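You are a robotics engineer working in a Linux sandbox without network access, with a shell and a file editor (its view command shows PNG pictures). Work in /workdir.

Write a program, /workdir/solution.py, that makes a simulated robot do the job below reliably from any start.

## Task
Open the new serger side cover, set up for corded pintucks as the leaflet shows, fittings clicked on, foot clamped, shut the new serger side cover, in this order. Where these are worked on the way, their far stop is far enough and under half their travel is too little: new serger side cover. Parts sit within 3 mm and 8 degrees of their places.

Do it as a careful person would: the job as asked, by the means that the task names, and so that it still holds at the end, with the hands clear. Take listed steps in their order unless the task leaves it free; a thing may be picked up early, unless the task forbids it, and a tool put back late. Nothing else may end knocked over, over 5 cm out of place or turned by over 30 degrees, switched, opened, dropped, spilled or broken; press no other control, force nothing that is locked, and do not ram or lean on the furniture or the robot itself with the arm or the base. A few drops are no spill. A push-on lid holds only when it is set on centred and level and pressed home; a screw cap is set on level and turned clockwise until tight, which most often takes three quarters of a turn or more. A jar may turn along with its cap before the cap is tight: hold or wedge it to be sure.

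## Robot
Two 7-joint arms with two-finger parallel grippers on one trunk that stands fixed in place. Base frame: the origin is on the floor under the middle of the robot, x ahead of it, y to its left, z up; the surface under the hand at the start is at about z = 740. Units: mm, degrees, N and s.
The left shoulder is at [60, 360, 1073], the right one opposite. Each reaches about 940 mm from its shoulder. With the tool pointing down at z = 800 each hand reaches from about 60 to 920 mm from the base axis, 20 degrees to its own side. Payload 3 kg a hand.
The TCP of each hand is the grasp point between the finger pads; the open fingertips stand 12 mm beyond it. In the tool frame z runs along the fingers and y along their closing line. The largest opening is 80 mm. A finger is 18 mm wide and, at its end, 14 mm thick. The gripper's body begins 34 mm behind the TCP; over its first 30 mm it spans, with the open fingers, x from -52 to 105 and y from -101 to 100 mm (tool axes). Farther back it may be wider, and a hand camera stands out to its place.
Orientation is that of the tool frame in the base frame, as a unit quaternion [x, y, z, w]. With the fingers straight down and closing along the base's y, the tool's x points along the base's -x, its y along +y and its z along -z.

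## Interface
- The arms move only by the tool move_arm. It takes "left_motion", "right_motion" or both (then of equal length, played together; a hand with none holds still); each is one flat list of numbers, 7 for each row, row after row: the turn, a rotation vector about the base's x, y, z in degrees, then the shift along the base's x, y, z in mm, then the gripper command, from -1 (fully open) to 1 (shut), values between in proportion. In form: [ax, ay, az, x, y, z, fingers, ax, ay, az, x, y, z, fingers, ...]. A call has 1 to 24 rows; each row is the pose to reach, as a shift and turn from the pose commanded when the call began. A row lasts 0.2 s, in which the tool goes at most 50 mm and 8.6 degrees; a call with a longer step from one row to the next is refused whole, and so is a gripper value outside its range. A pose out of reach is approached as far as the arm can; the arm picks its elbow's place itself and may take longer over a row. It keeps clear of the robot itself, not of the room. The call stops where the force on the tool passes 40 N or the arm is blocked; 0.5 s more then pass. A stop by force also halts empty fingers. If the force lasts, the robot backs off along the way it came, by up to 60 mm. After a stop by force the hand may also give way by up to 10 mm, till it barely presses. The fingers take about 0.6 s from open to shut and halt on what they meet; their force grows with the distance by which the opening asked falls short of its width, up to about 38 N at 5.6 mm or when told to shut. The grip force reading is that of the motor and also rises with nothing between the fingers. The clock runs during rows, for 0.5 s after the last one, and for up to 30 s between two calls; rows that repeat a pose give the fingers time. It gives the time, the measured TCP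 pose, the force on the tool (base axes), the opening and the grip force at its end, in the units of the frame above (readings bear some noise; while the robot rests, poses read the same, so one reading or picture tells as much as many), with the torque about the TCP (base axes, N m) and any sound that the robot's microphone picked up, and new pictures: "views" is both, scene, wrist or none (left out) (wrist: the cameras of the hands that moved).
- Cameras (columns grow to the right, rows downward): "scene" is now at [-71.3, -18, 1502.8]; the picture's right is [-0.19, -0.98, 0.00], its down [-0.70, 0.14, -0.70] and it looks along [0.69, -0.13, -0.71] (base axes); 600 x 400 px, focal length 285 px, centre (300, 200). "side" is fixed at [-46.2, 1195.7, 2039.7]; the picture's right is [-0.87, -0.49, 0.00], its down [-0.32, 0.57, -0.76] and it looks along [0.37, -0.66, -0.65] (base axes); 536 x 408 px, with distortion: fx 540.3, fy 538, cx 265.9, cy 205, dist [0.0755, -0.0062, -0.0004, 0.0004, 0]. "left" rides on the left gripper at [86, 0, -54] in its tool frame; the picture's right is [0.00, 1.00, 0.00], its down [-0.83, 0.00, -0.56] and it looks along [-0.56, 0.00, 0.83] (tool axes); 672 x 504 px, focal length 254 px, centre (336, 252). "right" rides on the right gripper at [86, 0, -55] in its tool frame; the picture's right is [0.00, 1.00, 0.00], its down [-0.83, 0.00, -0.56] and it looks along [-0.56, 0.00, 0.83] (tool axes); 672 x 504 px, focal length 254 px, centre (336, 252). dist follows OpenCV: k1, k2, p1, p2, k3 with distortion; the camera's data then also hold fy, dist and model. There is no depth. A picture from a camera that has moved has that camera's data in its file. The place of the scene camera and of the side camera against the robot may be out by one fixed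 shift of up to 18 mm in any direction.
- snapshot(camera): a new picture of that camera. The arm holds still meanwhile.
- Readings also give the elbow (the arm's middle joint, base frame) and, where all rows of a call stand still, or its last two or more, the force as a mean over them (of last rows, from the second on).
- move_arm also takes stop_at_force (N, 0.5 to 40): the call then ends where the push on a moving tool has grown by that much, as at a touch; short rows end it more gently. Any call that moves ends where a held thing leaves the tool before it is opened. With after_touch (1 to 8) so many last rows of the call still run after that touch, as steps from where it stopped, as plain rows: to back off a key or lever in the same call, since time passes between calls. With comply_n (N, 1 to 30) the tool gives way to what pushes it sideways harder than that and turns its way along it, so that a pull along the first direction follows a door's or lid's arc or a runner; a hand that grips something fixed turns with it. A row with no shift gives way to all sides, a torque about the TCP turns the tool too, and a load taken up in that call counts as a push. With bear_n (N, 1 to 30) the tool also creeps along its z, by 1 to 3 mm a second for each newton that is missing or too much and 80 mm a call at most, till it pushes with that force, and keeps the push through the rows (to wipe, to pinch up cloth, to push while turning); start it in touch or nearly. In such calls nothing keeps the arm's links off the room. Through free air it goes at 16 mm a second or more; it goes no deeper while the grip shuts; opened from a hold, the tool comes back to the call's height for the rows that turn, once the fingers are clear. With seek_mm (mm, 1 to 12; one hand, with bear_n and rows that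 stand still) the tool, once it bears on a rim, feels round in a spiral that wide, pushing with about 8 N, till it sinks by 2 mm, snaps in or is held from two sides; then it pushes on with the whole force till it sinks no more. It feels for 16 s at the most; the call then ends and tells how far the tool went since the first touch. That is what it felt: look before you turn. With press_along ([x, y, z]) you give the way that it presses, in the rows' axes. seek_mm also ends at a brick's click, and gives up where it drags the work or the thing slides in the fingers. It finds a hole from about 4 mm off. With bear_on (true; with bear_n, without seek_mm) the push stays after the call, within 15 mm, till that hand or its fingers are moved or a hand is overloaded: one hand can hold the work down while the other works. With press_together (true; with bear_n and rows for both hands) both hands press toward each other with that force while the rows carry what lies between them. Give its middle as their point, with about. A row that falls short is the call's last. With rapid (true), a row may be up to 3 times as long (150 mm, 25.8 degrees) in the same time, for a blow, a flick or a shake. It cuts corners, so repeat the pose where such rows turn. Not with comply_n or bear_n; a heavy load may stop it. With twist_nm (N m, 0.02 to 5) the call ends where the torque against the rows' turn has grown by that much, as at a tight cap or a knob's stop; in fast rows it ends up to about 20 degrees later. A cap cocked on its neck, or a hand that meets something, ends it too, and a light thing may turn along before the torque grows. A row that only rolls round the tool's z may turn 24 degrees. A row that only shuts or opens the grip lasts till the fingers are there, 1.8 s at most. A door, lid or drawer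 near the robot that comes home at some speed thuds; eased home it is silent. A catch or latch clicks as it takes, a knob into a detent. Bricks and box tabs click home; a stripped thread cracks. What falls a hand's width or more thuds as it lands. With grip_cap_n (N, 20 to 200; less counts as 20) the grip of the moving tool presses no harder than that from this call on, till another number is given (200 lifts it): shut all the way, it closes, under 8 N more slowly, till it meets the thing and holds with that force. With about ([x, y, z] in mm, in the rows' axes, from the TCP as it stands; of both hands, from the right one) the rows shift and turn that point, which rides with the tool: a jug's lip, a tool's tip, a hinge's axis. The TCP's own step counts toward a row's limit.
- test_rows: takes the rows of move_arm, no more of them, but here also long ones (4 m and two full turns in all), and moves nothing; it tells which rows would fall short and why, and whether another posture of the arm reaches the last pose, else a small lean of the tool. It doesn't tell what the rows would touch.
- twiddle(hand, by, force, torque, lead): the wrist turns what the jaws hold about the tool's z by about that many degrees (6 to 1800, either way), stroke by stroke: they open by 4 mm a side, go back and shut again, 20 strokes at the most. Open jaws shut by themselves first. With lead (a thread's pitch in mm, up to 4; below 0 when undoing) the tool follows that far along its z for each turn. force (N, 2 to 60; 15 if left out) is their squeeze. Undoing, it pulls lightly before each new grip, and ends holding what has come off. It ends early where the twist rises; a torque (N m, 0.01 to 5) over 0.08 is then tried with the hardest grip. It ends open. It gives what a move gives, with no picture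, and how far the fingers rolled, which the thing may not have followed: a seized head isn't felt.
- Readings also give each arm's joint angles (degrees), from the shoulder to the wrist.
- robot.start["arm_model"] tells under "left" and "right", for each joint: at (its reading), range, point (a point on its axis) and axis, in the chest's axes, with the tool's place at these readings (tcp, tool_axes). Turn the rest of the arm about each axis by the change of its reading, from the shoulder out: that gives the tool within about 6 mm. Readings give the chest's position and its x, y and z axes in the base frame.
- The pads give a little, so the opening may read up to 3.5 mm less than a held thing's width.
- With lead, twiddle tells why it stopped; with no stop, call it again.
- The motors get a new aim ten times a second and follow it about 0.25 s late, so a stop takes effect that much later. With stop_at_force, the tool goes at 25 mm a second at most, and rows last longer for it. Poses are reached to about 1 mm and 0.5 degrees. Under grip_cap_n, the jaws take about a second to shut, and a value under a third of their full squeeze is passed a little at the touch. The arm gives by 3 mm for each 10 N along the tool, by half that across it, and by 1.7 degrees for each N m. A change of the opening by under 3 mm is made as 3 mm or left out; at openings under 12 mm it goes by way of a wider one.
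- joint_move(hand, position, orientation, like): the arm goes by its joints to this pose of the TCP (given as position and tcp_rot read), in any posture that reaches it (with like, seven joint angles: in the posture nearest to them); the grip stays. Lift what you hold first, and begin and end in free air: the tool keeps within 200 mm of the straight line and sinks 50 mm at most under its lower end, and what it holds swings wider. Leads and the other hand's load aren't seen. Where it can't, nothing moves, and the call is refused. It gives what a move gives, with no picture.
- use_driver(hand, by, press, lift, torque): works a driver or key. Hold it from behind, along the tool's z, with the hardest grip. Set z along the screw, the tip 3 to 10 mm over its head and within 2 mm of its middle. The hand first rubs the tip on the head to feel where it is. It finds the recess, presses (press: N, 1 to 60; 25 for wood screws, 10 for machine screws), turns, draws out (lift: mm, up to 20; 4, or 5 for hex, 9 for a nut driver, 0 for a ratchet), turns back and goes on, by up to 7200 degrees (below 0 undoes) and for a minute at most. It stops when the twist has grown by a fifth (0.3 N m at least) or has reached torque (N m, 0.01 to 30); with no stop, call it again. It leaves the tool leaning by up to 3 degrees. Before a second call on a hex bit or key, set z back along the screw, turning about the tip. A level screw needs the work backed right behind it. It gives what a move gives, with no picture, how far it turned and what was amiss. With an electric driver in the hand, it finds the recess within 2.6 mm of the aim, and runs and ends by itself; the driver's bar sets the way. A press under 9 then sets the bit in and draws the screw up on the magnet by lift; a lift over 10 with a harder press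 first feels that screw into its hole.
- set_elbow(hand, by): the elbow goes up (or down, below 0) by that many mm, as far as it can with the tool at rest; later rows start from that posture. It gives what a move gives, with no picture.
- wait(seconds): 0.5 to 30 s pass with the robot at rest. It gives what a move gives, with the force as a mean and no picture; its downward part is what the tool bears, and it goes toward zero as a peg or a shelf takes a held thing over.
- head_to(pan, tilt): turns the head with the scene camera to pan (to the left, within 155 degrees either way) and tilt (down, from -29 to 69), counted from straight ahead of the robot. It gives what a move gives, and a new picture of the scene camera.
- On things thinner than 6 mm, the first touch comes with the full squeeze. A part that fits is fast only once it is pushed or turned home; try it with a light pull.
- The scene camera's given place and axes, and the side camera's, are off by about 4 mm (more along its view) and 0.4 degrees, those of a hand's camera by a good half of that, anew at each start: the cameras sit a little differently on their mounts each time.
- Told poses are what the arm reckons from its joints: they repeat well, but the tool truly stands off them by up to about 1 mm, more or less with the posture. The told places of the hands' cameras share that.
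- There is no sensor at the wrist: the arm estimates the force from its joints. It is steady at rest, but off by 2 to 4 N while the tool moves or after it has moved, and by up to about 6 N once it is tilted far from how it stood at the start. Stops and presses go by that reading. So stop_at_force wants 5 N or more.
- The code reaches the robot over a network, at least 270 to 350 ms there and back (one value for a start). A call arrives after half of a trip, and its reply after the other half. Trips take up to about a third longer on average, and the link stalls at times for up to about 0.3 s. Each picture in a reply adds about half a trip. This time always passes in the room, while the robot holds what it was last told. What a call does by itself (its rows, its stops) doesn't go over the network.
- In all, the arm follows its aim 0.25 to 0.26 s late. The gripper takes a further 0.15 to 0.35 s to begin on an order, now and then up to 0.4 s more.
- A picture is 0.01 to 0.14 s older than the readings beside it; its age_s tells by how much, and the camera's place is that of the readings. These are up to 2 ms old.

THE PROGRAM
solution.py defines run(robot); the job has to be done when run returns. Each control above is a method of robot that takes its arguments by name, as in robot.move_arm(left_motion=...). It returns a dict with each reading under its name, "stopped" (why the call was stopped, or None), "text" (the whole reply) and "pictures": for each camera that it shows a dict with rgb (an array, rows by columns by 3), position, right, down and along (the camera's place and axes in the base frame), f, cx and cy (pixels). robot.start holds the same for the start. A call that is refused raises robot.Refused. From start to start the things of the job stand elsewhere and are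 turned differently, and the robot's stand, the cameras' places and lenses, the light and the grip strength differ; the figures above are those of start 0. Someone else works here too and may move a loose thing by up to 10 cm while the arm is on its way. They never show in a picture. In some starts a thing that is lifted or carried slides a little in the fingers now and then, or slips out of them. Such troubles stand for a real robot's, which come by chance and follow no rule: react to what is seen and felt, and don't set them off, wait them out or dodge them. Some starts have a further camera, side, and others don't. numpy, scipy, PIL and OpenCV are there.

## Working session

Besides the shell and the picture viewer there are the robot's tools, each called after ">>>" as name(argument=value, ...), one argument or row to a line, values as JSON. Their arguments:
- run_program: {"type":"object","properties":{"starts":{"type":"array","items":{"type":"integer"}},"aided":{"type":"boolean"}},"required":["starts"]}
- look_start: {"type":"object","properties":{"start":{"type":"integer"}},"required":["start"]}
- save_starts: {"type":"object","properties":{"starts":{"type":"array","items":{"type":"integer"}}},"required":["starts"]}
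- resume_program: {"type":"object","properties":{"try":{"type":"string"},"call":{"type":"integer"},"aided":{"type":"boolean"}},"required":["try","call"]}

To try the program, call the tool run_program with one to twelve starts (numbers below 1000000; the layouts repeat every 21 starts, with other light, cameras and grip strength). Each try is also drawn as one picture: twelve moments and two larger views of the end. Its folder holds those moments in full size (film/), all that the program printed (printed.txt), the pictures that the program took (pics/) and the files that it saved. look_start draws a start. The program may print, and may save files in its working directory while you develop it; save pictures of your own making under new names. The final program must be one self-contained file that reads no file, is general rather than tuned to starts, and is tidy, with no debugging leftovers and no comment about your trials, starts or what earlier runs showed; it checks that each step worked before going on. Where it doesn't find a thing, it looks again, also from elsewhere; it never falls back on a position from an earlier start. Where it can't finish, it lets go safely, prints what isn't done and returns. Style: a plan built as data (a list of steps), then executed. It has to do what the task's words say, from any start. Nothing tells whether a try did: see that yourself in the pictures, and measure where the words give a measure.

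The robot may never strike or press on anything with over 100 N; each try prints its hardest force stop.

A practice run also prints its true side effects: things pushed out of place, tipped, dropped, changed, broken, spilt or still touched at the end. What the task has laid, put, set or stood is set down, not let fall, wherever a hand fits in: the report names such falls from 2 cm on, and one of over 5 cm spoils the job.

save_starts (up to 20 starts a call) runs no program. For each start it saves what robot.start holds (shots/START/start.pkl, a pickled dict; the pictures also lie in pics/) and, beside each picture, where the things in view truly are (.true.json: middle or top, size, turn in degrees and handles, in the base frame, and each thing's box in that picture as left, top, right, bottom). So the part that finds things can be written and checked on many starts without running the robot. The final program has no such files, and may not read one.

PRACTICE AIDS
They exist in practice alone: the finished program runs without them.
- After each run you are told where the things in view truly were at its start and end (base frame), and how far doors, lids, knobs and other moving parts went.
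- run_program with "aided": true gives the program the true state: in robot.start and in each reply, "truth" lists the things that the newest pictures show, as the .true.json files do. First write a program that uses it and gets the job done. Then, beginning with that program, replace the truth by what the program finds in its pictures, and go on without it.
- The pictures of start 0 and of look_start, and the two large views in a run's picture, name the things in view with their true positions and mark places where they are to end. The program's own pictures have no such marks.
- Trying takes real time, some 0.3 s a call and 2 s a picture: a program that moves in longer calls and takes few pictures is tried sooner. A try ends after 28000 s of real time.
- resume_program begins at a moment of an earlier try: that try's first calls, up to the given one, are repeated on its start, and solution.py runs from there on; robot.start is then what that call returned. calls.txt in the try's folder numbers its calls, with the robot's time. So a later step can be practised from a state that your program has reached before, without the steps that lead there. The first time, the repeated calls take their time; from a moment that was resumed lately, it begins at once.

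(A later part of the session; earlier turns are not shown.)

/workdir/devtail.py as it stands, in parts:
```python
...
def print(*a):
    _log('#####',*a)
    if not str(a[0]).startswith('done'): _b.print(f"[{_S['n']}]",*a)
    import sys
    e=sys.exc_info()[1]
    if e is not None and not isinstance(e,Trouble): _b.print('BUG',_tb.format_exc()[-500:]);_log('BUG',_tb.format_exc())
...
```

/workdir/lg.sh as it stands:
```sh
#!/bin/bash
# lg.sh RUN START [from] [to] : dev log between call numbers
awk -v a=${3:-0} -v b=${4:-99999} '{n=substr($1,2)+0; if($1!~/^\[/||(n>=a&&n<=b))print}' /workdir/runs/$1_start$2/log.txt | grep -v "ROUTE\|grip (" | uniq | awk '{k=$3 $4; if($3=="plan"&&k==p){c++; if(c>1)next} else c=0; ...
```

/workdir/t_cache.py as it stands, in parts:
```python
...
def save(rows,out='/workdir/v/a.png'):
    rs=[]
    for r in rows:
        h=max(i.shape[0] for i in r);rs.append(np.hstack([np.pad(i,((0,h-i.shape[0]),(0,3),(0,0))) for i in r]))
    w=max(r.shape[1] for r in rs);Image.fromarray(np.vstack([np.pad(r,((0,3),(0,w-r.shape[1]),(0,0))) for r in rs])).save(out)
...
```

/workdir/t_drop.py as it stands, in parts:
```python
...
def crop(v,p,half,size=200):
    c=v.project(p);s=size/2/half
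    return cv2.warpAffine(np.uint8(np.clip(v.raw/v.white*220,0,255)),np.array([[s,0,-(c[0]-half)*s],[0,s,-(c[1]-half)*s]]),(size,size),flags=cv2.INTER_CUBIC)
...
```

```bash
cd /workdir && ls runs/057_start155 && tail -5 runs/057_start155/calls.txt && cat runs/057_start155/printed.txt | head -60; ls runs | tail -20
```

```text
calls.txt
film
film.png
log.txt
pics
printed.txt
solution.py
state_0.b64
state_103.b64
state_117.b64
state_162.b64
state_174.b64
state_202.b64
state_232.b64
state_259.b64
state_283.b64
state_305.b64
state_31.b64
state_324.b64
state_349.b64
state_369.b64
state_396.b64
state_437.b64
state_466.b64
state_476.b64
state_503.b64
state_515.b64
state_63.b64
views.pkl
501 1077.7 s move_arm
502 1079.7 s move_arm
503 1081.7 s joint_move
504 1084.2 s joint_move
505 1086.3 s joint_move
calls 518 cpu 142
054_start136
054_start137
054_start138
054_start139
054_start145
055_start134
056_start134
057_start146
057_start147
057_start148
057_start149
057_start150
057_start151
057_start152
057_start153
057_start154
057_start155
057_start156
057_start157
058_start155
```

```bash
cd /workdir && cp solution.py /tmp/solution_dev_057.py && cat > solution.py <<'EOF'
def run(robot):
    r = robot.snapshot(camera="scene")
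    for t in r.get("truth", []) or []:
        print(t)
EOF
cat runs/058_start155/printed.txt | head -30; ls runs/058_start155
```

```text
{'name': 'corded tuck foot', 'centre': [464.0, 43.0, 859.0], 'size': [19.0, 42.0, 8.0], 'yaw': -70.0, 'tilt': 0, 'foot_top_z': [855.0, 863.0]}
{'name': 'cone holder', 'centre': [483.0, -253.0, 762.0], 'size': [50.0, 50.0, 44.0], 'yaw': -81.0, 'tilt': 0, 'foot_top_z': [740.0, 784.0]}
{'name': 'serger cone', 'centre': [715.0, -272.0, 796.0], 'size': [55.0, 55.0, 112.0], 'yaw': -107.0, 'tilt': 0, 'foot_top_z': [740.0, 852.0]}
{'name': 'cone holder', 'centre': [583.0, -369.0, 762.0], 'size': [50.0, 50.0, 44.0], 'yaw': -78.0, 'tilt': 0, 'foot_top_z': [740.0, 784.0]}
{'name': 'serger cone', 'centre': [683.0, -437.0, 796.0], 'size': [55.0, 55.0, 112.0], 'yaw': -125.0, 'tilt': 0, 'foot_top_z': [740.0, 852.0]}
{'name': 'cone holder', 'centre': [574.0, -490.0, 762.0], 'size': [50.0, 50.0, 44.0], 'yaw': -100.0, 'tilt': 0, 'foot_top_z': [740.0, 784.0]}
{'name': 'serger cone', 'centre': [618.0, -278.0, 796.0], 'size': [55.0, 55.0, 112.0], 'yaw': -65.0, 'tilt': 0, 'foot_top_z': [740.0, 852.0]}
{'name': 'cord reel', 'centre': [483.0, -172.0, 758.0], 'size': [42.0, 42.0, 36.0], 'yaw': -74.0, 'tilt': 0, 'foot_top_z': [740.0, 776.0]}
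{'name': 'pintuck guide', 'centre': [399.0, -30.0, 862.0], 'size': [30.0, 12.0, 15.0], 'yaw': -22.0, 'tilt': 0, 'foot_top_z': [855.0, 870.0]}
{'name': 'reel cap', 'centre': [340.0, -354.0, 746.0], 'size': [34.0, 34.0, 12.0], 'yaw': -93.0, 'tilt': 0, 'foot_top_z': [740.0, 752.0]}
{'name': 'thread bar', 'centre': [934.0, -251.0, 840.0], 'size': [260.0, 27.0, 176.0], 'yaw': -154.0, 'tilt': 1, 'foot_top_z': [750.0, 929.0]}
{'name': 'new serger presser foot lever', 'centre': [446.0, 150.0, 900.0], 'handles': [[442.0, 149.0, 894.0]], 'moves': 'turns', 'axis': [0.34, -0.94, 0.0], 'pivot': [455.0, 154.0, 912.0], 'now': 50.0, 'shut_open': [0.0, 50.0]}
{'name': 'new serger presser bar', 'centre': [500.0, 57.0, 892.0], 'moves': 'slides', 'axis': [0.0, 0.0, -1.0], 'now': 6.6, 'shut_open': [0.0, 7.0]}
calls.txt
film
film.png
pics
printed.txt
solution.py
```

>>> resume_program(
  try="057_start155",
  call=505,
  aided=true,
)

```text
start 155: the program ran to its end; ended at 1079 s after 1 calls; force stops 0; side effects: none; picture: runs/059_start155/film.png
truly, at the start (base frame, mm): new serger side cover middle [429.0, 81.0, 809.0], turned to -0.0 degrees (shut 0.0, open 55.0); corded tuck foot middle [546.0, 354.0, 764.0], turned -54.0 degrees; cone holder middle [483.0, -253.0, 762.0], turned -81.0 degrees; serger cone middle [715.0, -272.0, 796.0], turned -107.0 degrees; cone holder middle [583.0, -369.0, 762.0], turned -78.0 degrees; serger cone middle [683.0, -437.0, 796.0], turned -125.0 degrees; cone holder middle [574.0, -490.0, 762.0], turned -100.0 degrees; serger cone middle [618.0, -278.0, 796.0], turned -65.0 degrees; cord reel middle [483.0, -172.0, 758.0], turned -74.0 degrees; pintuck guide middle [580.0, 315.0, 763.0], turned -54.0 degrees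; reel cap middle [340.0, -354.0, 746.0], turned -93.0 degrees; thread bar middle [934.0, -251.0, 840.0], turned -154.0 degrees; new serger hem selector middle [521.0, -132.0, 964.0], slid to -0.0 (shut 0.0, open 14.0); new serger stitch length dial middle [572.0, -183.0, 962.0], turned to 90.0 degrees (shut 0.0, open 180.0); new serger speed slider middle [476.0, 0.0, 959.0], slid to 0.0 (shut 0.0, open 20.0); new serger presser foot lever middle [441.0, 148.0, 912.0], turned to 0.0 degrees (shut 0.0, open 50.0)
truly, at the end (base frame, mm): new serger side cover middle [429.0, 81.0, 809.0], turned to -0.0 degrees (shut 0.0, open 55.0); corded tuck foot middle [464.0, 43.0, 859.0], turned -70.0 degrees; cone holder middle [676.0, -3.0, 971.0], turned 80.0 degrees; serger cone middle [675.0, -3.0, 1009.0], turned -172.0 degrees; cone holder middle [721.0, -144.0, 971.0], turned 12.0 degrees; serger cone middle [699.0, -72.0, 1009.0], turned -105.0 degrees; cone holder middle [700.0, -71.0, 971.0], turned 85.0 degrees; serger cone middle [721.0, -146.0, 1009.0], turned -31.0 degrees; cord reel middle [635.0, -180.0, 967.0], turned -3.0 degrees; pintuck guide middle [420.0, 32.0, 856.0], turned -70.0 degrees; reel cap middle [636.0, -180.0, 991.0], turned -17.0 degrees; thread bar middle [515.0, -433.0, 745.0], turned -178.0 degrees; new serger presser foot lever middle [446.0, 150.0, 900.0], turned to 50.0 degrees (shut 0.0, open 50.0); new serger stitch length dial middle [572.0, -183.0, 962.0], turned to 90.0 degrees (shut 0.0, open 180.0); new serger hem selector middle [521.0, -132.0, 964.0], slid to -0.0 (shut 0.0, open 14.0)
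truly, parts that move: new serger side cover turns from 0 (shut) to 55 (open) degrees: -0 at the start, -0 to 55 on the way, -0 at the end; new serger hem selector slides from 0 (shut) to 14 (open) mm: -0 at the start, -0 to -0 on the way, -0 at the end; new serger stitch length dial turns from 0 (shut) to 180 (open) degrees: 90 at the start, 90 to 90 on the way, 90 at the end; new serger speed slider slides from 0 (shut) to 20 (open) mm: 0 at the start, 0 to 0 on the way, 0 at the end; new serger presser foot lever turns from 0 (shut) to 50 (open) degrees: 0 at the start, 0 to 50 on the way, 50 at the end; new serger threading door turns from 0 (shut) to 85 (open) degrees: -0 at the start, -0 to -0 on the way, -0 at the end; new serger presser bar slides from 0 (shut) to 7 (open) mm: 0 at the start, 0 to 6.6 on the way, 6.5 at the end; new serger needle bar slides from 0 (shut) to 14 (open) mm: -0 at the start, -0 to -0 on the way, -0 at the end
{'name': 'new serger side cover', 'centre': [429.0, 81.0, 809.0], 'handles': [[437.0, 116.0, 841.0]], 'moves': 'turns', 'axis': [-0.94, -0.34, 0.0], 'pivot': [468.0, 120.0, 758.0], 'now': -0.0, 'shut_open': [0.0, 55.0]}
{'name': 'corded tuck foot', 'centre': [464.0, 43.0, 859.0], 'size': [19.0, 42.0, 8.0], 'yaw': -70.0, 'tilt': 0, 'foot_top_z': [855.0, 863.0]}
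{'name': 'cone holder', 'centre': [676.0, -3.0, 971.0], 'size': [50.0, 50.0, 44.0], 'yaw': 80.0, 'tilt': 0, 'foot_top_z': [949.0, 993.0]}
{'name': 'serger cone', 'centre': [675.0, -3.0, 1009.0], 'size': [55.0, 55.0, 112.0], 'yaw': -172.0, 'tilt': 0, 'foot_top_z': [953.0, 1065.0]}
{'name': 'cone holder', 'centre': [721.0, -144.0, 971.0], 'size': [50.0, 50.0, 44.0], 'yaw': 12.0, 'tilt': 0, 'foot_top_z': [949.0, 993.0]}
{'name': 'serger cone', 'centre': [699.0, -72.0, 1009.0], 'size': [55.0, 55.0, 112.0], 'yaw': -105.0, 'tilt': 0, 'foot_top_z': [953.0, 1065.0]}
{'name': 'cone holder', 'centre': [700.0, -71.0, 971.0], 'size': [50.0, 50.0, 44.0], 'yaw': 85.0, 'tilt': 0, 'foot_top_z': [949.0, 993.0]}
{'name': 'serger cone', 'centre': [721.0, -146.0, 1009.0], 'size': [55.0, 55.0, 112.0], 'yaw': -31.0, 'tilt': 0, 'foot_top_z': [953.0, 1065.0]}
{'name': 'cord reel', 'centre': [635.0, -180.0, 967.0], 'size': [42.0, 42.0, 36.0], 'yaw': -3.0, 'tilt': 0, 'foot_top_z': [949.0, 985.0]}
{'name': 'pintuck guide', 'centre': [420.0, 32.0, 856.0], 'size': [30.0, 12.0, 15.0], 'yaw': -70.0, 'tilt': 0, 'foot_top_z': [849.0, 864.0]}
{'name': 'reel cap', 'centre': [636.0, -180.0, 991.0], 'size': [34.0, 34.0, 12.0], 'yaw': -17.0, 'tilt': 0, 'foot_top_z': [985.0, 997.0]}
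{'name': 'thread bar', 'centre': [515.0, -433.0, 745.0], 'size': [260.0, 27.0, 176.0], 'yaw': -178.0, 'tilt': 85, 'foot_top_z': [724.0, 767.0]}
{'name': 'new serger presser foot lever', 'centre': [446.0, 150.0, 900.0], 'handles': [[442.0, 149.0, 894.0]], 'moves': 'turns', 'axis': [0.34, -0.94, 0.0], 'pivot': [455.0, 154.0, 912.0], 'now': 50.0, 'shut_open': [0.0, 50.0]}
{'name': 'new serger stitch length dial', 'centre': [572.0, -183.0, 962.0], 'handles': [[573.0, -187.0, 962.0]], 'moves': 'turns', 'axis': [-0.34, 0.94, 0.0], 'pivot': [568.0, -172.0, 962.0], 'now': 90.0, 'shut_open': [0.0, 180.0]}
{'name': 'new serger hem selector', 'centre': [521.0, -132.0, 964.0], 'handles': [[520.0, -132.0, 964.0]], 'moves': 'slides', 'axis': [0.0, 0.0, 1.0], 'now': -0.0, 'shut_open': [0.0, 14.0]}
```

```bash
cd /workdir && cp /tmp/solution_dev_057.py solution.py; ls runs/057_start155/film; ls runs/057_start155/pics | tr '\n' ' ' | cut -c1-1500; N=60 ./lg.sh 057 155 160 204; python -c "
from PIL import Image
import glob
for f in sorted(glob.glob('/workdir/runs/057_start155/film/*'))[:20]:
    try: print(f, Image.open(f).size)
    except Exception as e: print(f)
print(Image.open('/workdir/runs/057_start155/film.png').size)"
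```

```text
00_0s.png
01_33s.png
02_98s.png
03_141s.png
04_199s.png
05_281s.png
06_351s.png
07_484s.png
08_669s.png
09_828s.png
10_969s.png
11_1086s.png
000_left.json 000_left.png 000_right.json 000_right.png 000_scene.json 000_scene.png 000_side.json 000_side.png 005_left.json 005_left.png 009_left.json 009_left.png 013_left.json 013_left.png 017_left.json 017_left.png 019_left.json 019_left.png 025_right.json 025_right.png 027_right.json 027_right.png 031_right.json 031_right.png 034_right.json 034_right.png 037_right.json 037_right.png 040_right.json 040_right.png 047_left.json 047_left.png 052_left.json 052_left.png 058_left.json 058_left.png 061_left.json 061_left.png 082_left.json 082_left.png 089_left.json 089_left.png 094_left.json 094_left.png 099_left.json 099_left.png 101_left.json 101_left.png 128_left.json 128_left.png 151_right.json 151_right.png 174_right.json 174_right.png 195_right.json 195_right.png 214_right.json 214_right.png 239_right.json 239_right.png 241_right.json 241_right.png 279_right.json 279_right.png 281_right.json 281_right.png 294_right.json 294_right.png 300_right.json 300_right.png 306_right.json 306_right.png 308_right.json 308_right.png 320_right.json 320_right.png 326_right.json 326_right.png 330_right.json 330_right.png 332_right.json 332_right.png 343_right.json 343_right.png 350_right.json 350_right.png 353_right.json 353_right.png 355_right.json 355_right.png 363_right.json 363_right.png 370_right.json 370_right.png 373_right.json 373_right.png 375_right.json 375_right.png 390_right.json 390_right.png 396_right.json 396_right.png 399_right.json 399_right.png 402_right.json 402_right.p
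[162 t349]   look right [-114.7, -69.9, 924.7] az 20 tilt 0 gap 79.5
[162 t349]   plate [0.2, -0.5, 0.3] yaw 0.0 lean 0
[162 t349]   at plate foot [-30.2, -71.4, 855.0] -91.3
[162 t349] ##### done: slide the foot under the presser bar
[171 t369]   call move_arm left [-26.3, 47.3, 915.1] F [-2.8, -0.4, 1.7] gap 0.0 ['heard: click']  
[174 t374] ##### done: clamp the foot with the lever
[179 t383]   look right [-114.6, -70.0, 925.1] az 20 tilt -0 gap 79.5
[179 t383]   plate [0.8, -0.5, 0.2] yaw -0.0 lean 0
[179 t383]   at plate foot [-30.2, -71.6, 855.0] -91.0
[187 t400]   call move_arm right [-48.4, -72.4, 869.8] F [-0.2, 1.6, 3.3] gap 30.0 [] stopped in row 9 (right hand): the force 
[187 t400]   touch short 2.6 [-48.4, -72.4, 869.8]
[202 t427]   look right [-114.9, -69.9, 925.1] az 20 tilt 0 gap 79.9
[202 t427]   plate [0.5, -0.5, 0.1] yaw -0.1 lean 0
[202 t427]   at plate foot [-29.5, -71.7, 855.0] -90.0
[202 t427] ##### done: try the foot with a light pull
[204 t429]   look right [-114.9, -69.9, 925.1] az 20 tilt 0 gap 79.9
[204 t429]   plate [0.5, -0.5, 0.0] yaw -0.1 lean 0
[204 t429]   at plate guide [-115.9, -117.8, 855.0] -41.1
/workdir/runs/057_start155/film/00_0s.png (640, 400)
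/workdir/runs/057_start155/film/01_33s.png (640, 400)
/workdir/runs/057_start155/film/02_98s.png (640, 400)
/workdir/runs/057_start155/film/03_141s.png (640, 400)
/workdir/runs/057_start155/film/04_199s.png (640, 400)
/workdir/runs/057_start155/film/05_281s.png (640, 400)
/workdir/runs/057_start155/film/06_351s.png (640, 400)
/workdir/runs/057_start155/film/07_484s.png (640, 400)
/workdir/runs/057_start155/film/08_669s.png (640, 400)
/workdir/runs/057_start155/film/09_828s.png (640, 400)
/workdir/runs/057_start155/film/10_969s.png (640, 400)
/workdir/runs/057_start155/film/11_1086s.png (640, 400)
(1280, 1000)
```

```bash
cd /workdir && ls runs/057_start155/pics | grep png | tr '\n' ' ' | cut -c600-1400; python - <<'EOF'
from PIL import Image
a=Image.open('/workdir/runs/057_start155/film.png').crop((0,600,1280,1000))
b=Image.open('/workdir/runs/059_start155/film.png').crop((0,600,1280,1000))
o=Image.new('RGB',(1280,800)); o.paste(a,(0,0)); o.paste(b,(0,400)); o.save('/workdir/v/a.png')
EOF
```

```text
355_right.png 363_right.png 370_right.png 373_right.png 375_right.png 390_right.png 396_right.png 399_right.png 402_right.png 411_right.png 417_right.png 426_right.png 428_right.png 440_right.png 446_right.png 452_right.png 454_right.png 476_right.png 489_right.png 495_right.png 497_right.png 509_right.png 513_right.png 519_right.png 526_right.png 529_right.png 554_right.png 557_right.png 
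```

View /workdir/v/a.png

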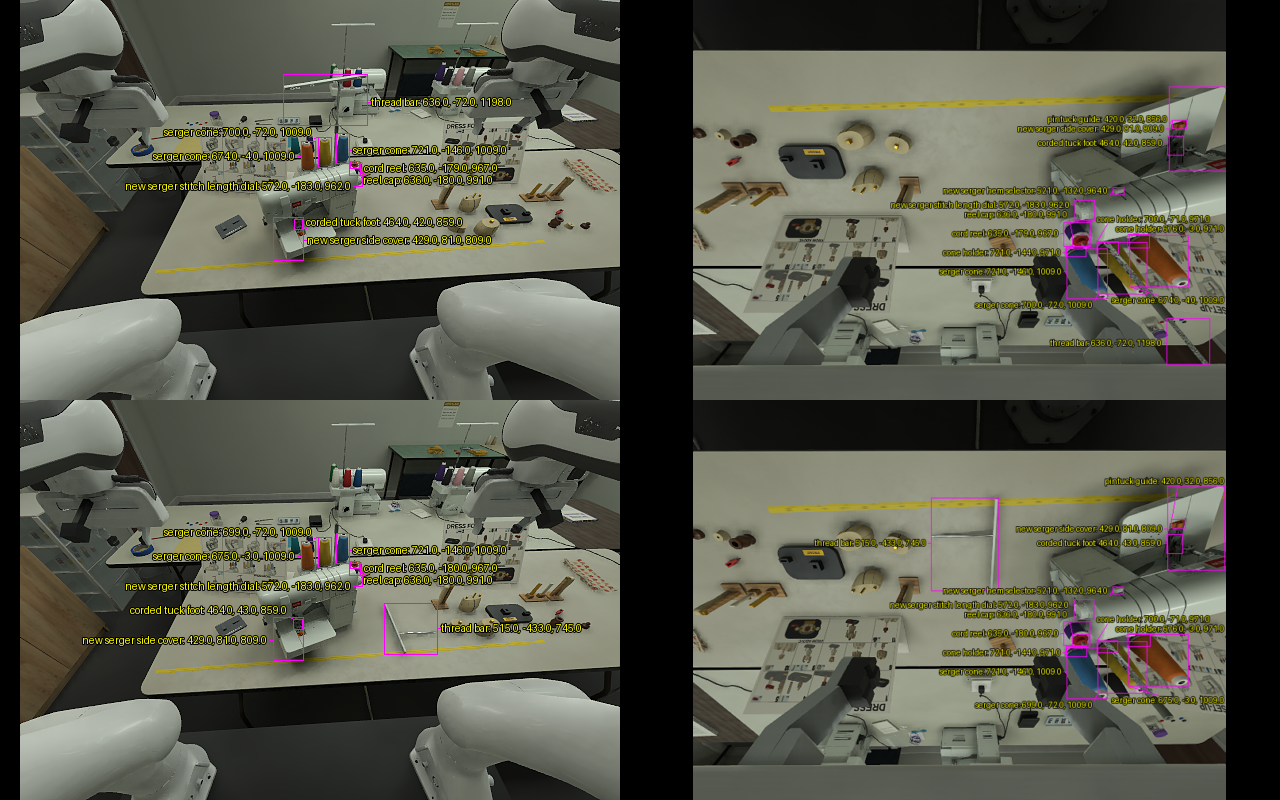

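```bash
cd /workdir && cat t_run.py && cat src/e_eye.py | sed -n 1,70p && grep -n "LEVER\|def unhidden" src/*.py
```

```text
from t_fit import *
def load(run):
    """views of a full dev run, keyed by call number"""
    import re
    d=[x for x in glob.glob(f'/workdir/runs/{run}*') if os.path.isdir(x)][0]
    s=int(d.split('start')[1]);rig=Rig(Fake(s%21))
    P=pickle.load(open(d+'/views.pkl','rb'))
    for h in (rig.left,rig.right): h.correction=Pose(*P['corr'][h.side])
    fs=sorted(glob.glob(d+'/pics/*_left.png')+glob.glob(d+'/pics/*_right.png'),key=lambda f:int(os.path.basename(f).split('_')[0]))[2:]
    assert len(fs)==len(P['views']),(len(fs),len(P['views']))
    class L(dict):
        def __missing__(self,n):
            k=[i for i,v in enumerate(P['views']) if v['n']==n][0];v=P['views'][k]
            self[n]=load_view(rig,fs[k],v['gap'],Pose(*v['tool']));self[n].truth=v.get('truth');self[n].name=str(n);return self[n]
    V=L();V.ns=[v['n'] for v in P['views']]
    return rig,V,(Pose(*P['serger']) if P['serger'] else None),s


# ---------------------------------------------------------------- seeing

COLOURS = {"red": (0.70, 0.25, 0.26), "orange": (0.52, 0.25, 0.09), "yellow": (0.56, 0.45, 0.11),
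           "blue": (0.15, 0.30, 0.43), "purple": (0.17, 0.08, 0.25), "wood": (0.80, 0.63, 0.47)}
DARKEST = {"grey": 0.54, "black": 0.25}


class View:
    """A picture from a hand's camera."""

    def __init__(self, hand, picture):
        axes = np.array([picture[name] for name in ("right", "down", "along")], float).T
        self.hand, self.told = hand, Pose(hand.pose.at(HAND_CAMERA.p), Rotation.from_matrix(axes).as_matrix())
        self.pose, self.tool, self.gap = self.told @ hand.correction, hand.pose, hand.gap
        self.focal, self.centre = picture["f"], vec(picture["cx"], picture["cy"]) - 0.5
        self.raw = np.asarray(picture["rgb"], np.uint8)
        self.clear = self.uncovered(hand.gap)
        shown = self.raw[self.clear][::7].astype(np.float32)
        sums = shown.sum(1)
        self.white = np.median(shown[sums >= np.percentile(sums, 75)], axis=0)
        self.masks = {}

    def uncovered(self, gap):
        """Where the hand's own fingers and body don't hide the room."""
        mask = np.ones(self.raw.shape[:2], np.uint8)
        pieces = [corners((-20, -40, -40), (21, 40, -33))]
        for side in (1, -1):
            pad = corners((-10, -1, -7), (10, 15, 13))
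            shank = np.vstack([corners((-11, 4, -7), (11, 15, -5)), corners((-12, 10, -36), (12, 29, -30))])
            pieces += [(piece + (0, gap / 2, 0)) * (1, side, 1) for piece in (pad, shank)]
        for piece in pieces:
            local = HAND_CAMERA.local(piece)
            pixels = local[:, :2] / local[:, 2:] * self.focal + self.centre
            cv2.fillConvexPoly(mask, cv2.convexHull(pixels.round().astype(np.int32)), 0)
        mask[int(self.centre[1] + 0.8 * self.focal):] = 0
        return cv2.erode(mask, np.ones((5, 5), np.uint8), borderValue=0) > 0

    def project(self, points):
        """The pixels of points; those behind the camera fall far outside the picture."""
        local = self.pose.local(points)
        depth = local[..., 2:]
        return np.where(depth > 10, local[..., :2] / np.maximum(depth, 10) * self.focal + self.centre, -1e4)

    def rays(self, pixels):
        flat = (np.asarray(pixels, float) - self.centre) / self.focal
        return unit(np.concatenate([flat, np.ones_like(flat[..., :1])], -1) @ self.pose.R.T)

    def at_height(self, pixels, z):
        rays = self.rays(pixels)
        return self.pose.p + rays * (z - self.pose.p[2]) / np.minimum(rays[..., 2:], -1e-3)

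    def shows(self, pixels, mask=None):
        """Whether the pixels lie in the uncovered part of the picture, or in a mask."""
        rows, columns = self.clear.shape
        column, row = np.moveaxis(np.clip(pixels + 0.5, 0, (columns - 1, rows - 1)).astype(int), -1, 0)
        return (self.clear if mask is None else mask)[row, column]

    def covered_by(self, solids):
        mask = np.zeros(self.clear.shape, np.uint8)
        for pixels in (self.project(solid.corners()) for solid in solids):
            if pixels.min() > -5e3:
                cv2.fillConvexPoly(mask, cv2.convexHull(np.int32(pixels)), 1)
        return mask > 0

    def tinted(self, colour, points):
        """Whether the picture has a colour where these points would be."""
        if colour not in self.masks:
            self.masks[colour] = looks(self.raw / self.white, colour) & self.clear
src/f_fit.py:188:def unhidden(eye, point, solids, margin=0.0):
src/g_parts.py:9:LEVER_PIVOT = vec(0.3, 36, 912)
src/k_job.py:121:        u, _, z = Pose(LEVER_PIVOT, turn(Y, -angle)).at((-23, 0, 0))
```

```bash
cd /workdir && cat src/d_hand.py
```

```text
# ---------------------------------------------------------------- moving

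OPEN, FREE = 80.0, 16.0
NO_LOAD = np.empty((0, 4))
HOMES = {"left": (400, 380, 1250), "right": (400, -450, 1250)}
HEAD = Block((-250, -130, 0), (20, 100, 1650))
Step = collections.namedtuple("Step", "pose posture room")


def wanted_room(at_end, shifts):
    """The clearance to keep on a way, at shifts from one of its ends."""
    return np.minimum(22.0, at_end - 2 + 0.12 * np.linalg.norm(shifts, axis=-1))


class Hand:
    """One arm with its gripper and its camera."""

    def __init__(self, rig, side):
        start = rig.robot.start
        self.rig, self.side = rig, side
        chest = Pose(start["chest position"], np.array(start["chest axes"], float).T)
        self.chain = Chain(start["arm_model"][side], chest)
        self.middle = 55.0 * self.chain.handed
        self.opening, self.load = OPEN, NO_LOAD
        self.correction = ORIGIN
        self.read(start)
        self.aim = self.pose
        self.home = Pose(HOMES[side], pointing(0, 0))
        self.rest = min(self.chain.reaching(self.home), key=self.chain.strain)

    def read(self, reply):
        def reading(name):
            return np.array(reply[f"{self.side}_{name}"], float)
        self.pose = Pose(reading("position"), Rotation.from_quat(reading("tcp_rot")).as_matrix())
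        self.joints, self.force = reading("joint angles"), reading("contact_force")
        self.gap = float(reading("finger_gap"))

    def is_loaded(self):
        return self.load is not NO_LOAD

    def balls(self):
        """The hand and what it holds, in the tool's frame."""
        return np.vstack([hand_balls(max(self.gap, self.opening)), self.load])

    def bulk(self):
        """The whole arm as something for the other one to keep away from."""
        hand = np.vstack([ball_line((0, -70, -55), (0, 70, -55), 62, 3), [(0, 0, -15, 55), (80, 0, -65, 48)],
                          ball_line((0, 0, -130), (0, 0, -230), 75, 3)])
        links = self.chain.balls(self.joints) + (0, 0, 0, 20)
        return Balls(np.vstack([carried(np.vstack([hand, self.load]), self.pose), links]))

    def hand_room(self, solids, poses):
        own = self.balls()
        return clearance([*solids, HEAD], [carried(own, pose) for pose in poses])

    def links_room(self, solids, postures):
        return np.minimum(clearance([*solids, HEAD], self.chain.balls(postures)) - 4, self.chain.fold_room(postures))

    def postures_for(self, solids, way, postures=None):
        """Postures in which the arm can begin a way, the best first: (merit, clearance on the way, posture)."""
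        rows = self.chain.follow(sweep(way), self.chain.reaching(way[0]) if postures is None else postures)
        if not len(rows):
            return []
        rooms = self.links_room(solids, rows).min(1)
        swings = np.abs(np.diff(rows, axis=1)).max((1, 2), initial=10)
        merits = np.minimum(rooms, 12) / 16 + np.minimum(rooms, 30) / 150 - self.chain.strain(rows).max(1) - swings / 30
        return [(merits[k], rooms[k], rows[k, 0]) for k in np.argsort(-merits) if rooms[k] > 1]

    def arm_room(self, solids, way):
        """The clearance of the arm along a way, in its best posture; that of an awkward one counts for less."""
        return next((min(room, max(12 + 6 * merit, 2)) for merit, room, _ in self.postures_for(solids, way)), -1.0)

    def eased(self, poses):
        """The same poses, with more in between wherever a joint has to swing far."""
        posture = self.joints[None]
        for a, b in zip([self.aim, *poses], poses):
            before, (posture, _) = posture, self.chain.solve(b, posture)
            yield from between(a, b, 50, 8.5, min(int(np.abs(posture - before).max() / 12) + 1, 8))

    def play(self, poses, **options):
        """Goes through the poses, a row each. False if the arm was stopped on the way."""
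        command = float(np.clip(1 - self.opening / 40, -1, 1))
        poses, views = list(self.eased(poses)), options.pop("views", None)
        for first in range(0, len(poses), 24):
            part = poses[first:first + 24]
            rows = [float(x) for pose in part
                    for x in (*rotation_vector(pose.R @ self.aim.R.T), *(pose.p - self.aim.p), command)]
            if views and first + 24 >= len(poses):
                options["views"] = views
            self.rig.call("move_arm", **{f"{self.side}_motion": rows}, **options)
            if self.rig.halt:
                return False
            self.aim = part[-1]
        return True

    def go(self, *way, step=25.0, pause=True, **options):
        """Goes straight from pose to pose, pausing for a row at each or only at the last."""
        legs = [between(a, b, step) + [b] * (pause or b is way[-1]) for a, b in zip((self.aim, *way), way)]
        return self.play(sum(legs, []), **options)

    def must_go(self, *way, **options):
        if not self.go(*way, **options):
            raise Trouble(f"the {self.side} hand was stopped: {self.rig.halt}")

    def go_exactly(self, goal, **options):
        """Goes to a pose in free air, and then takes out what it has missed by."""
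        self.must_go(goal, **options)
        self.aim = self.pose
        if np.linalg.norm(self.pose.p - goal.p) > 0.3:
            self.must_go(goal)
            self.aim = self.pose

    def touch(self, goal, step=4.0, force=6.0, near=5.0):
        """Goes toward the goal till it meets something, again and harder unless near. Returns how far short it is."""
        short = np.inf
        for more in (0, 3, 6, 6):
            stopped = not self.go(goal, step=step, stop_at_force=force + more)
            before, short = short, np.linalg.norm(goal.p - self.pose.p)
            if not stopped or short < near or before - short < 1:
                break
        return short

    def press(self, limit=36.0):
        """Pushes down a little at a time, till something snaps home. False if nothing does."""
        start, heard = self.aim, len(self.rig.sounds)
        for _ in range(10):
            if not self.go(self.aim.shifted(-2.5 * Z), step=1.3) or self.force[2] > limit or self.rig.heard(heard):
                break
        self.go(Pose(self.pose.p, start.R))
        return self.rig.heard(heard)

    def grip(self, opening):
        self.opening = opening
        self.play([self.aim] * 2)

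    def look(self):
        self.play([self.aim], views="wrist")
        return View(self, self.rig.reply["pictures"][self.side])

    def steps_along(self, solids, poses, posture, least):
        """Steps through a row of poses from a posture, as far as the arm gets with at least these clearances."""
        steps = []
        for pose, room, need in zip(poses, self.hand_room(solids, poses), np.broadcast_to(least, len(poses))):
            rows = self.chain.follow([pose], posture) if steps else posture[None, None]
            if room < need or not len(rows) or len(steps) > 2 and self.links_room(solids, rows[0, 0]) < 1:
                break
            posture = rows[0, 0]
            steps.append(Step(pose, posture, room))
        return steps

    def exits(self, solids, pose, posture, toward):
        """Rows of steps from a pose up into free air, straight or first aside; with a load, also far toward a point."""
        own = carried(self.balls(), pose)
        here = clearance(solids, own)

        def merit(aside):
            shifts = shifts_along([aside, aside + 180 * Z])
            lack = (wanted_room(here, shifts) - clearance(solids, swept(own, shifts))).max()
            return -max(lack, 0) - 0.02 * np.linalg.norm(aside)

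        def rows(asides):
            for aside in asides:
                turning = pose.shifted(aside)
                poses = sweep([pose, turning, turning.shifted(max(1330 - turning.p[2], 0) * Z)])
                least = np.minimum(wanted_room(here, np.array([other.p for other in poses]) - pose.p), 5)
                steps = self.steps_along(solids, poses, posture, least)
                if any(step.room > FREE for step in steps):
                    yield steps
        near = sorted([0 * Z, *rings((30, 10), (70, 20), (130, 30), count=8)], key=merit, reverse=True)[:8]
        far = sorted(rings((280, 30), count=36), key=lambda by: np.linalg.norm(pose.p + by - toward))
        far = sorted(far[:12 * self.is_loaded()], key=lambda by: self.hazard(pose.p + by) - merit(by))[:3]
        return [*itertools.islice(rows(near), 3), *itertools.islice(rows(far), 1)]

    def hazard(self, places):
        """What a length of way counts at places: with a load, more where it is high up or near the table's edge."""
        above, beyond = places[..., 2] - TABLE - 100, self.rig.table_edge + 80 - places[..., 0]
        return 1 + (np.maximum(above, 0) / 60 + np.maximum(beyond, 0) / 10) * self.is_loaded()

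    def toll(self, steps):
        """The length of a way; stretches close to things count for more."""
        places, rooms = np.array([step.pose.p for step in steps]), np.array([step.room for step in steps])
        weights = self.hazard(places) + np.maximum(1.5 - rooms / 25, 0)
        return np.linalg.norm(np.diff(places, axis=0), axis=1) @ weights[1:]

    def swing(self, solids, start, end):
        """The steps by which the joints go evenly from one posture to another, if that is well clear of everything."""
        postures = np.linspace(start, end, int(np.abs(end - start).max() / 2) + 2)
        links, poses = self.links_room(solids, postures), self.chain.poses(postures)
        if links.min() < min(FREE, links[0] - 1, links[-1] - 1) or self.hand_room(solids, poses[-1:0:-5]).min() < FREE:
            return []
        rooms = self.hand_room(solids, poses)
        return [Step(*step) for step in zip(poses, postures, rooms)] if rooms[1:].min() > FREE else []

    def stopovers(self, solids, leaving, coming, count=320):
        """Postures in free air, strewn at random between two sets of postures and the posture of rest."""
        a, b = CHANCE.choice(leaving, count), CHANCE.choice(coming, count)
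        a[::4], b[1::4] = self.rest, self.rest
        strewn = a + (b - a) * CHANCE.random((count, 1)) + CHANCE.normal(0, 25, (count, 7)) * CHANCE.random((count, 1))
        strewn = np.clip(strewn, self.chain.low + 8, self.chain.high - 8)
        poses = self.chain.poses(strewn)
        rooms = np.minimum(self.links_room(solids, strewn), self.hand_room(solids, poses))
        modest = [pose.p[0] > 300 and pose.p[2] < 1400 and pose.R[2, 2] < 0.2 for pose in poses]
        return strewn[(rooms > 1.5 * FREE) & modest]

    def across(self, solids, outs, backs):
        """The shortest route that leaves by one of the exits and comes in by another, or None.

        A swing from posture to posture is tested once it is part of the shortest route that is left;
        where one fails, the untested ones that are like it become less promising.
        """
        leaving, coming = ([steps[:k + 1] for steps in exits
                            for k in np.flatnonzero([step.room > FREE for step in steps])[::3]]
                           for exits in (outs, backs))
        gates = [[way[-1].posture for way in ways] for ways in (leaving, coming)]
        postures = np.vstack([*gates, self.rest, self.stopovers(solids, *gates)])
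        places, turned = self.chain.forward(postures)[0], postures * (2, 2, 2, 2, 0.6, 1, 0.6)
        efforts, source, swings = distance_matrix(turned, turned), len(postures), {}
        tolls = (0.4 + self.hazard((places[:, None] + places) / 2)) * distance_matrix(places, places)
        costs, untested = np.pad(60 + efforts + tolls, (0, 2)), np.ones_like(efforts)
        costs[source, :len(leaving)] = [1 + self.toll(way) for way in leaving]
        costs[len(leaving):len(leaving + coming), source + 1] = [1 + self.toll(way) for way in coming]
        while len(swings) < 600:
            _, before = dijkstra(costs, indices=source, return_predecessors=True)
            path = [before[source + 1]]
            while path[0] >= 0 and before[path[0]] != source:
                path.insert(0, before[path[0]])
            if path[0] < 0:
                break
            pairs = list(zip(path, path[1:]))
            if all(pair in swings for pair in pairs):
                middle = [step for pair in pairs for step in swings[pair][1:]]
                return leaving[path[0]] + middle[:-1] + coming[path[-1] - len(leaving)][::-1]
            for a, b in sorted(set(pairs) - set(swings)):
                swings[a, b], untested[a, b] = self.swing(solids, postures[a], postures[b]), 0
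                costs[a, b] = 60 + efforts[a, b] + self.toll(swings[a, b]) if swings[a, b] else 0
                if not swings[a, b]:
                    costs[:source, :source] += 40 * untested * np.outer(*np.exp(-efforts[[a, b]] / 80))
        return None

    def plan(self, solids, goal, then=()):
        """The steps of a route to the goal, in a posture in which the poses after it can be reached; or None."""
        ends = self.hand_room(solids, [self.aim, goal])
        choices = self.postures_for(solids, [goal, *then]) if ends[1] > 2 else []
        if not choices:
            return None
        poses = sweep([self.aim, goal])
        places = np.array([pose.p for pose in poses])
        wanted = np.minimum(wanted_room(ends[0], places - self.aim.p), wanted_room(ends[1], places - goal.p))
        straight = self.steps_along(solids, poses, self.joints, wanted - 1)
        onward = len(straight) == len(poses) and self.postures_for(solids, [goal, *then], straight[-1].posture)
        if onward and onward[0][0] > choices[0][0] - 0.15:
            return straight
        tried, outs = [], self.exits(solids, self.aim, self.joints, goal.p)
        choices.sort(key=lambda choice: np.linalg.norm(choice[2] - self.joints) / 1200 - choice[0])
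        for _, _, posture in choices:
            if outs and len(tried) < 3 and all(np.abs(posture - other).max() > 30 for other in tried):
                tried.append(posture)
                backs = self.exits(solids, goal, posture, self.aim.p)
                if route := backs and self.across(solids, outs, backs):
                    return route
        return straight if onward else None

    def hop(self, step):
        """Goes to a step by its joints. False if the robot knows no such way."""
        try:
            self.rig.call("joint_move", hand=self.side, position=step.pose.p.tolist(), like=step.posture.tolist(),
                          orientation=Rotation.from_matrix(step.pose.R).as_quat().tolist())
        except Refusal:
            return False
        if self.rig.halt:
            raise Trouble(f"the {self.side} hand was stopped: {self.rig.halt}")
        self.aim = step.pose
        return True

    def take_route(self, solids, route):
        """Goes by its joints where it is in free air, so that the elbow is under control; elsewhere by slow rows."""
        for free, stretch in itertools.groupby(route[1:], key=lambda step: step.room > FREE):
            steps = list(stretch)
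            if not free:
                self.must_go(*(step.pose for step in steps), step=12, pause=False)
            while free and steps:
                near = np.cumprod([np.abs(step.posture - self.joints).max() < 60 for step in steps]).sum()
                clear = (k for k in range(near - 1, -1, -2) if self.swing(solids, self.joints, steps[k].posture))
                k = next((k for k in itertools.islice(clear, 0, 9, 3) if self.hop(steps[k])), None)
                if k is None:
                    k = min(3, len(steps) - 1)
                    self.must_go(*(step.pose for step in steps[:k + 1]), step=12, pause=False)
                steps = steps[k + 1:]
        self.aim = self.pose


class Rig:
    """The robot: it keeps both hands' readings, and what was last heard, up to date."""

    def __init__(self, robot):
        self.robot, self.reply, self.sounds, self.halt, self.table_edge = robot, robot.start, [], None, 0.0
        self.left, self.right = Hand(self, "left"), Hand(self, "right")

    def call(self, control, **arguments):
        try:
            self.reply = getattr(self.robot, control)(**arguments)
        except self.robot.Refused as refusal:
            raise Refusal(f"{control} was refused: {refusal}") from None
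        lines = self.reply["text"].splitlines()
        self.sounds += [line for line in lines if line.startswith("heard")]
        self.halt = self.reply["stopped"] or next((line for line in lines if "out of reach" in line), None)
        for hand in (self.left, self.right):
            if f"{hand.side}_position" in self.reply:
                hand.read(self.reply)
            if self.halt:
                hand.aim = hand.pose
        if self.halt and "left the tool" in self.halt:
            self.left.load = self.right.load = NO_LOAD
            raise Trouble("what was gripped has slipped out of the fingers")
        return self.reply

    def heard(self, since):
        """Whether something has clicked or snapped, and not popped off again, since that many sounds were heard."""
        return re.findall("click|snap|pop", " ".join(["pop", *self.sounds[since:]]))[-1] != "pop"
```

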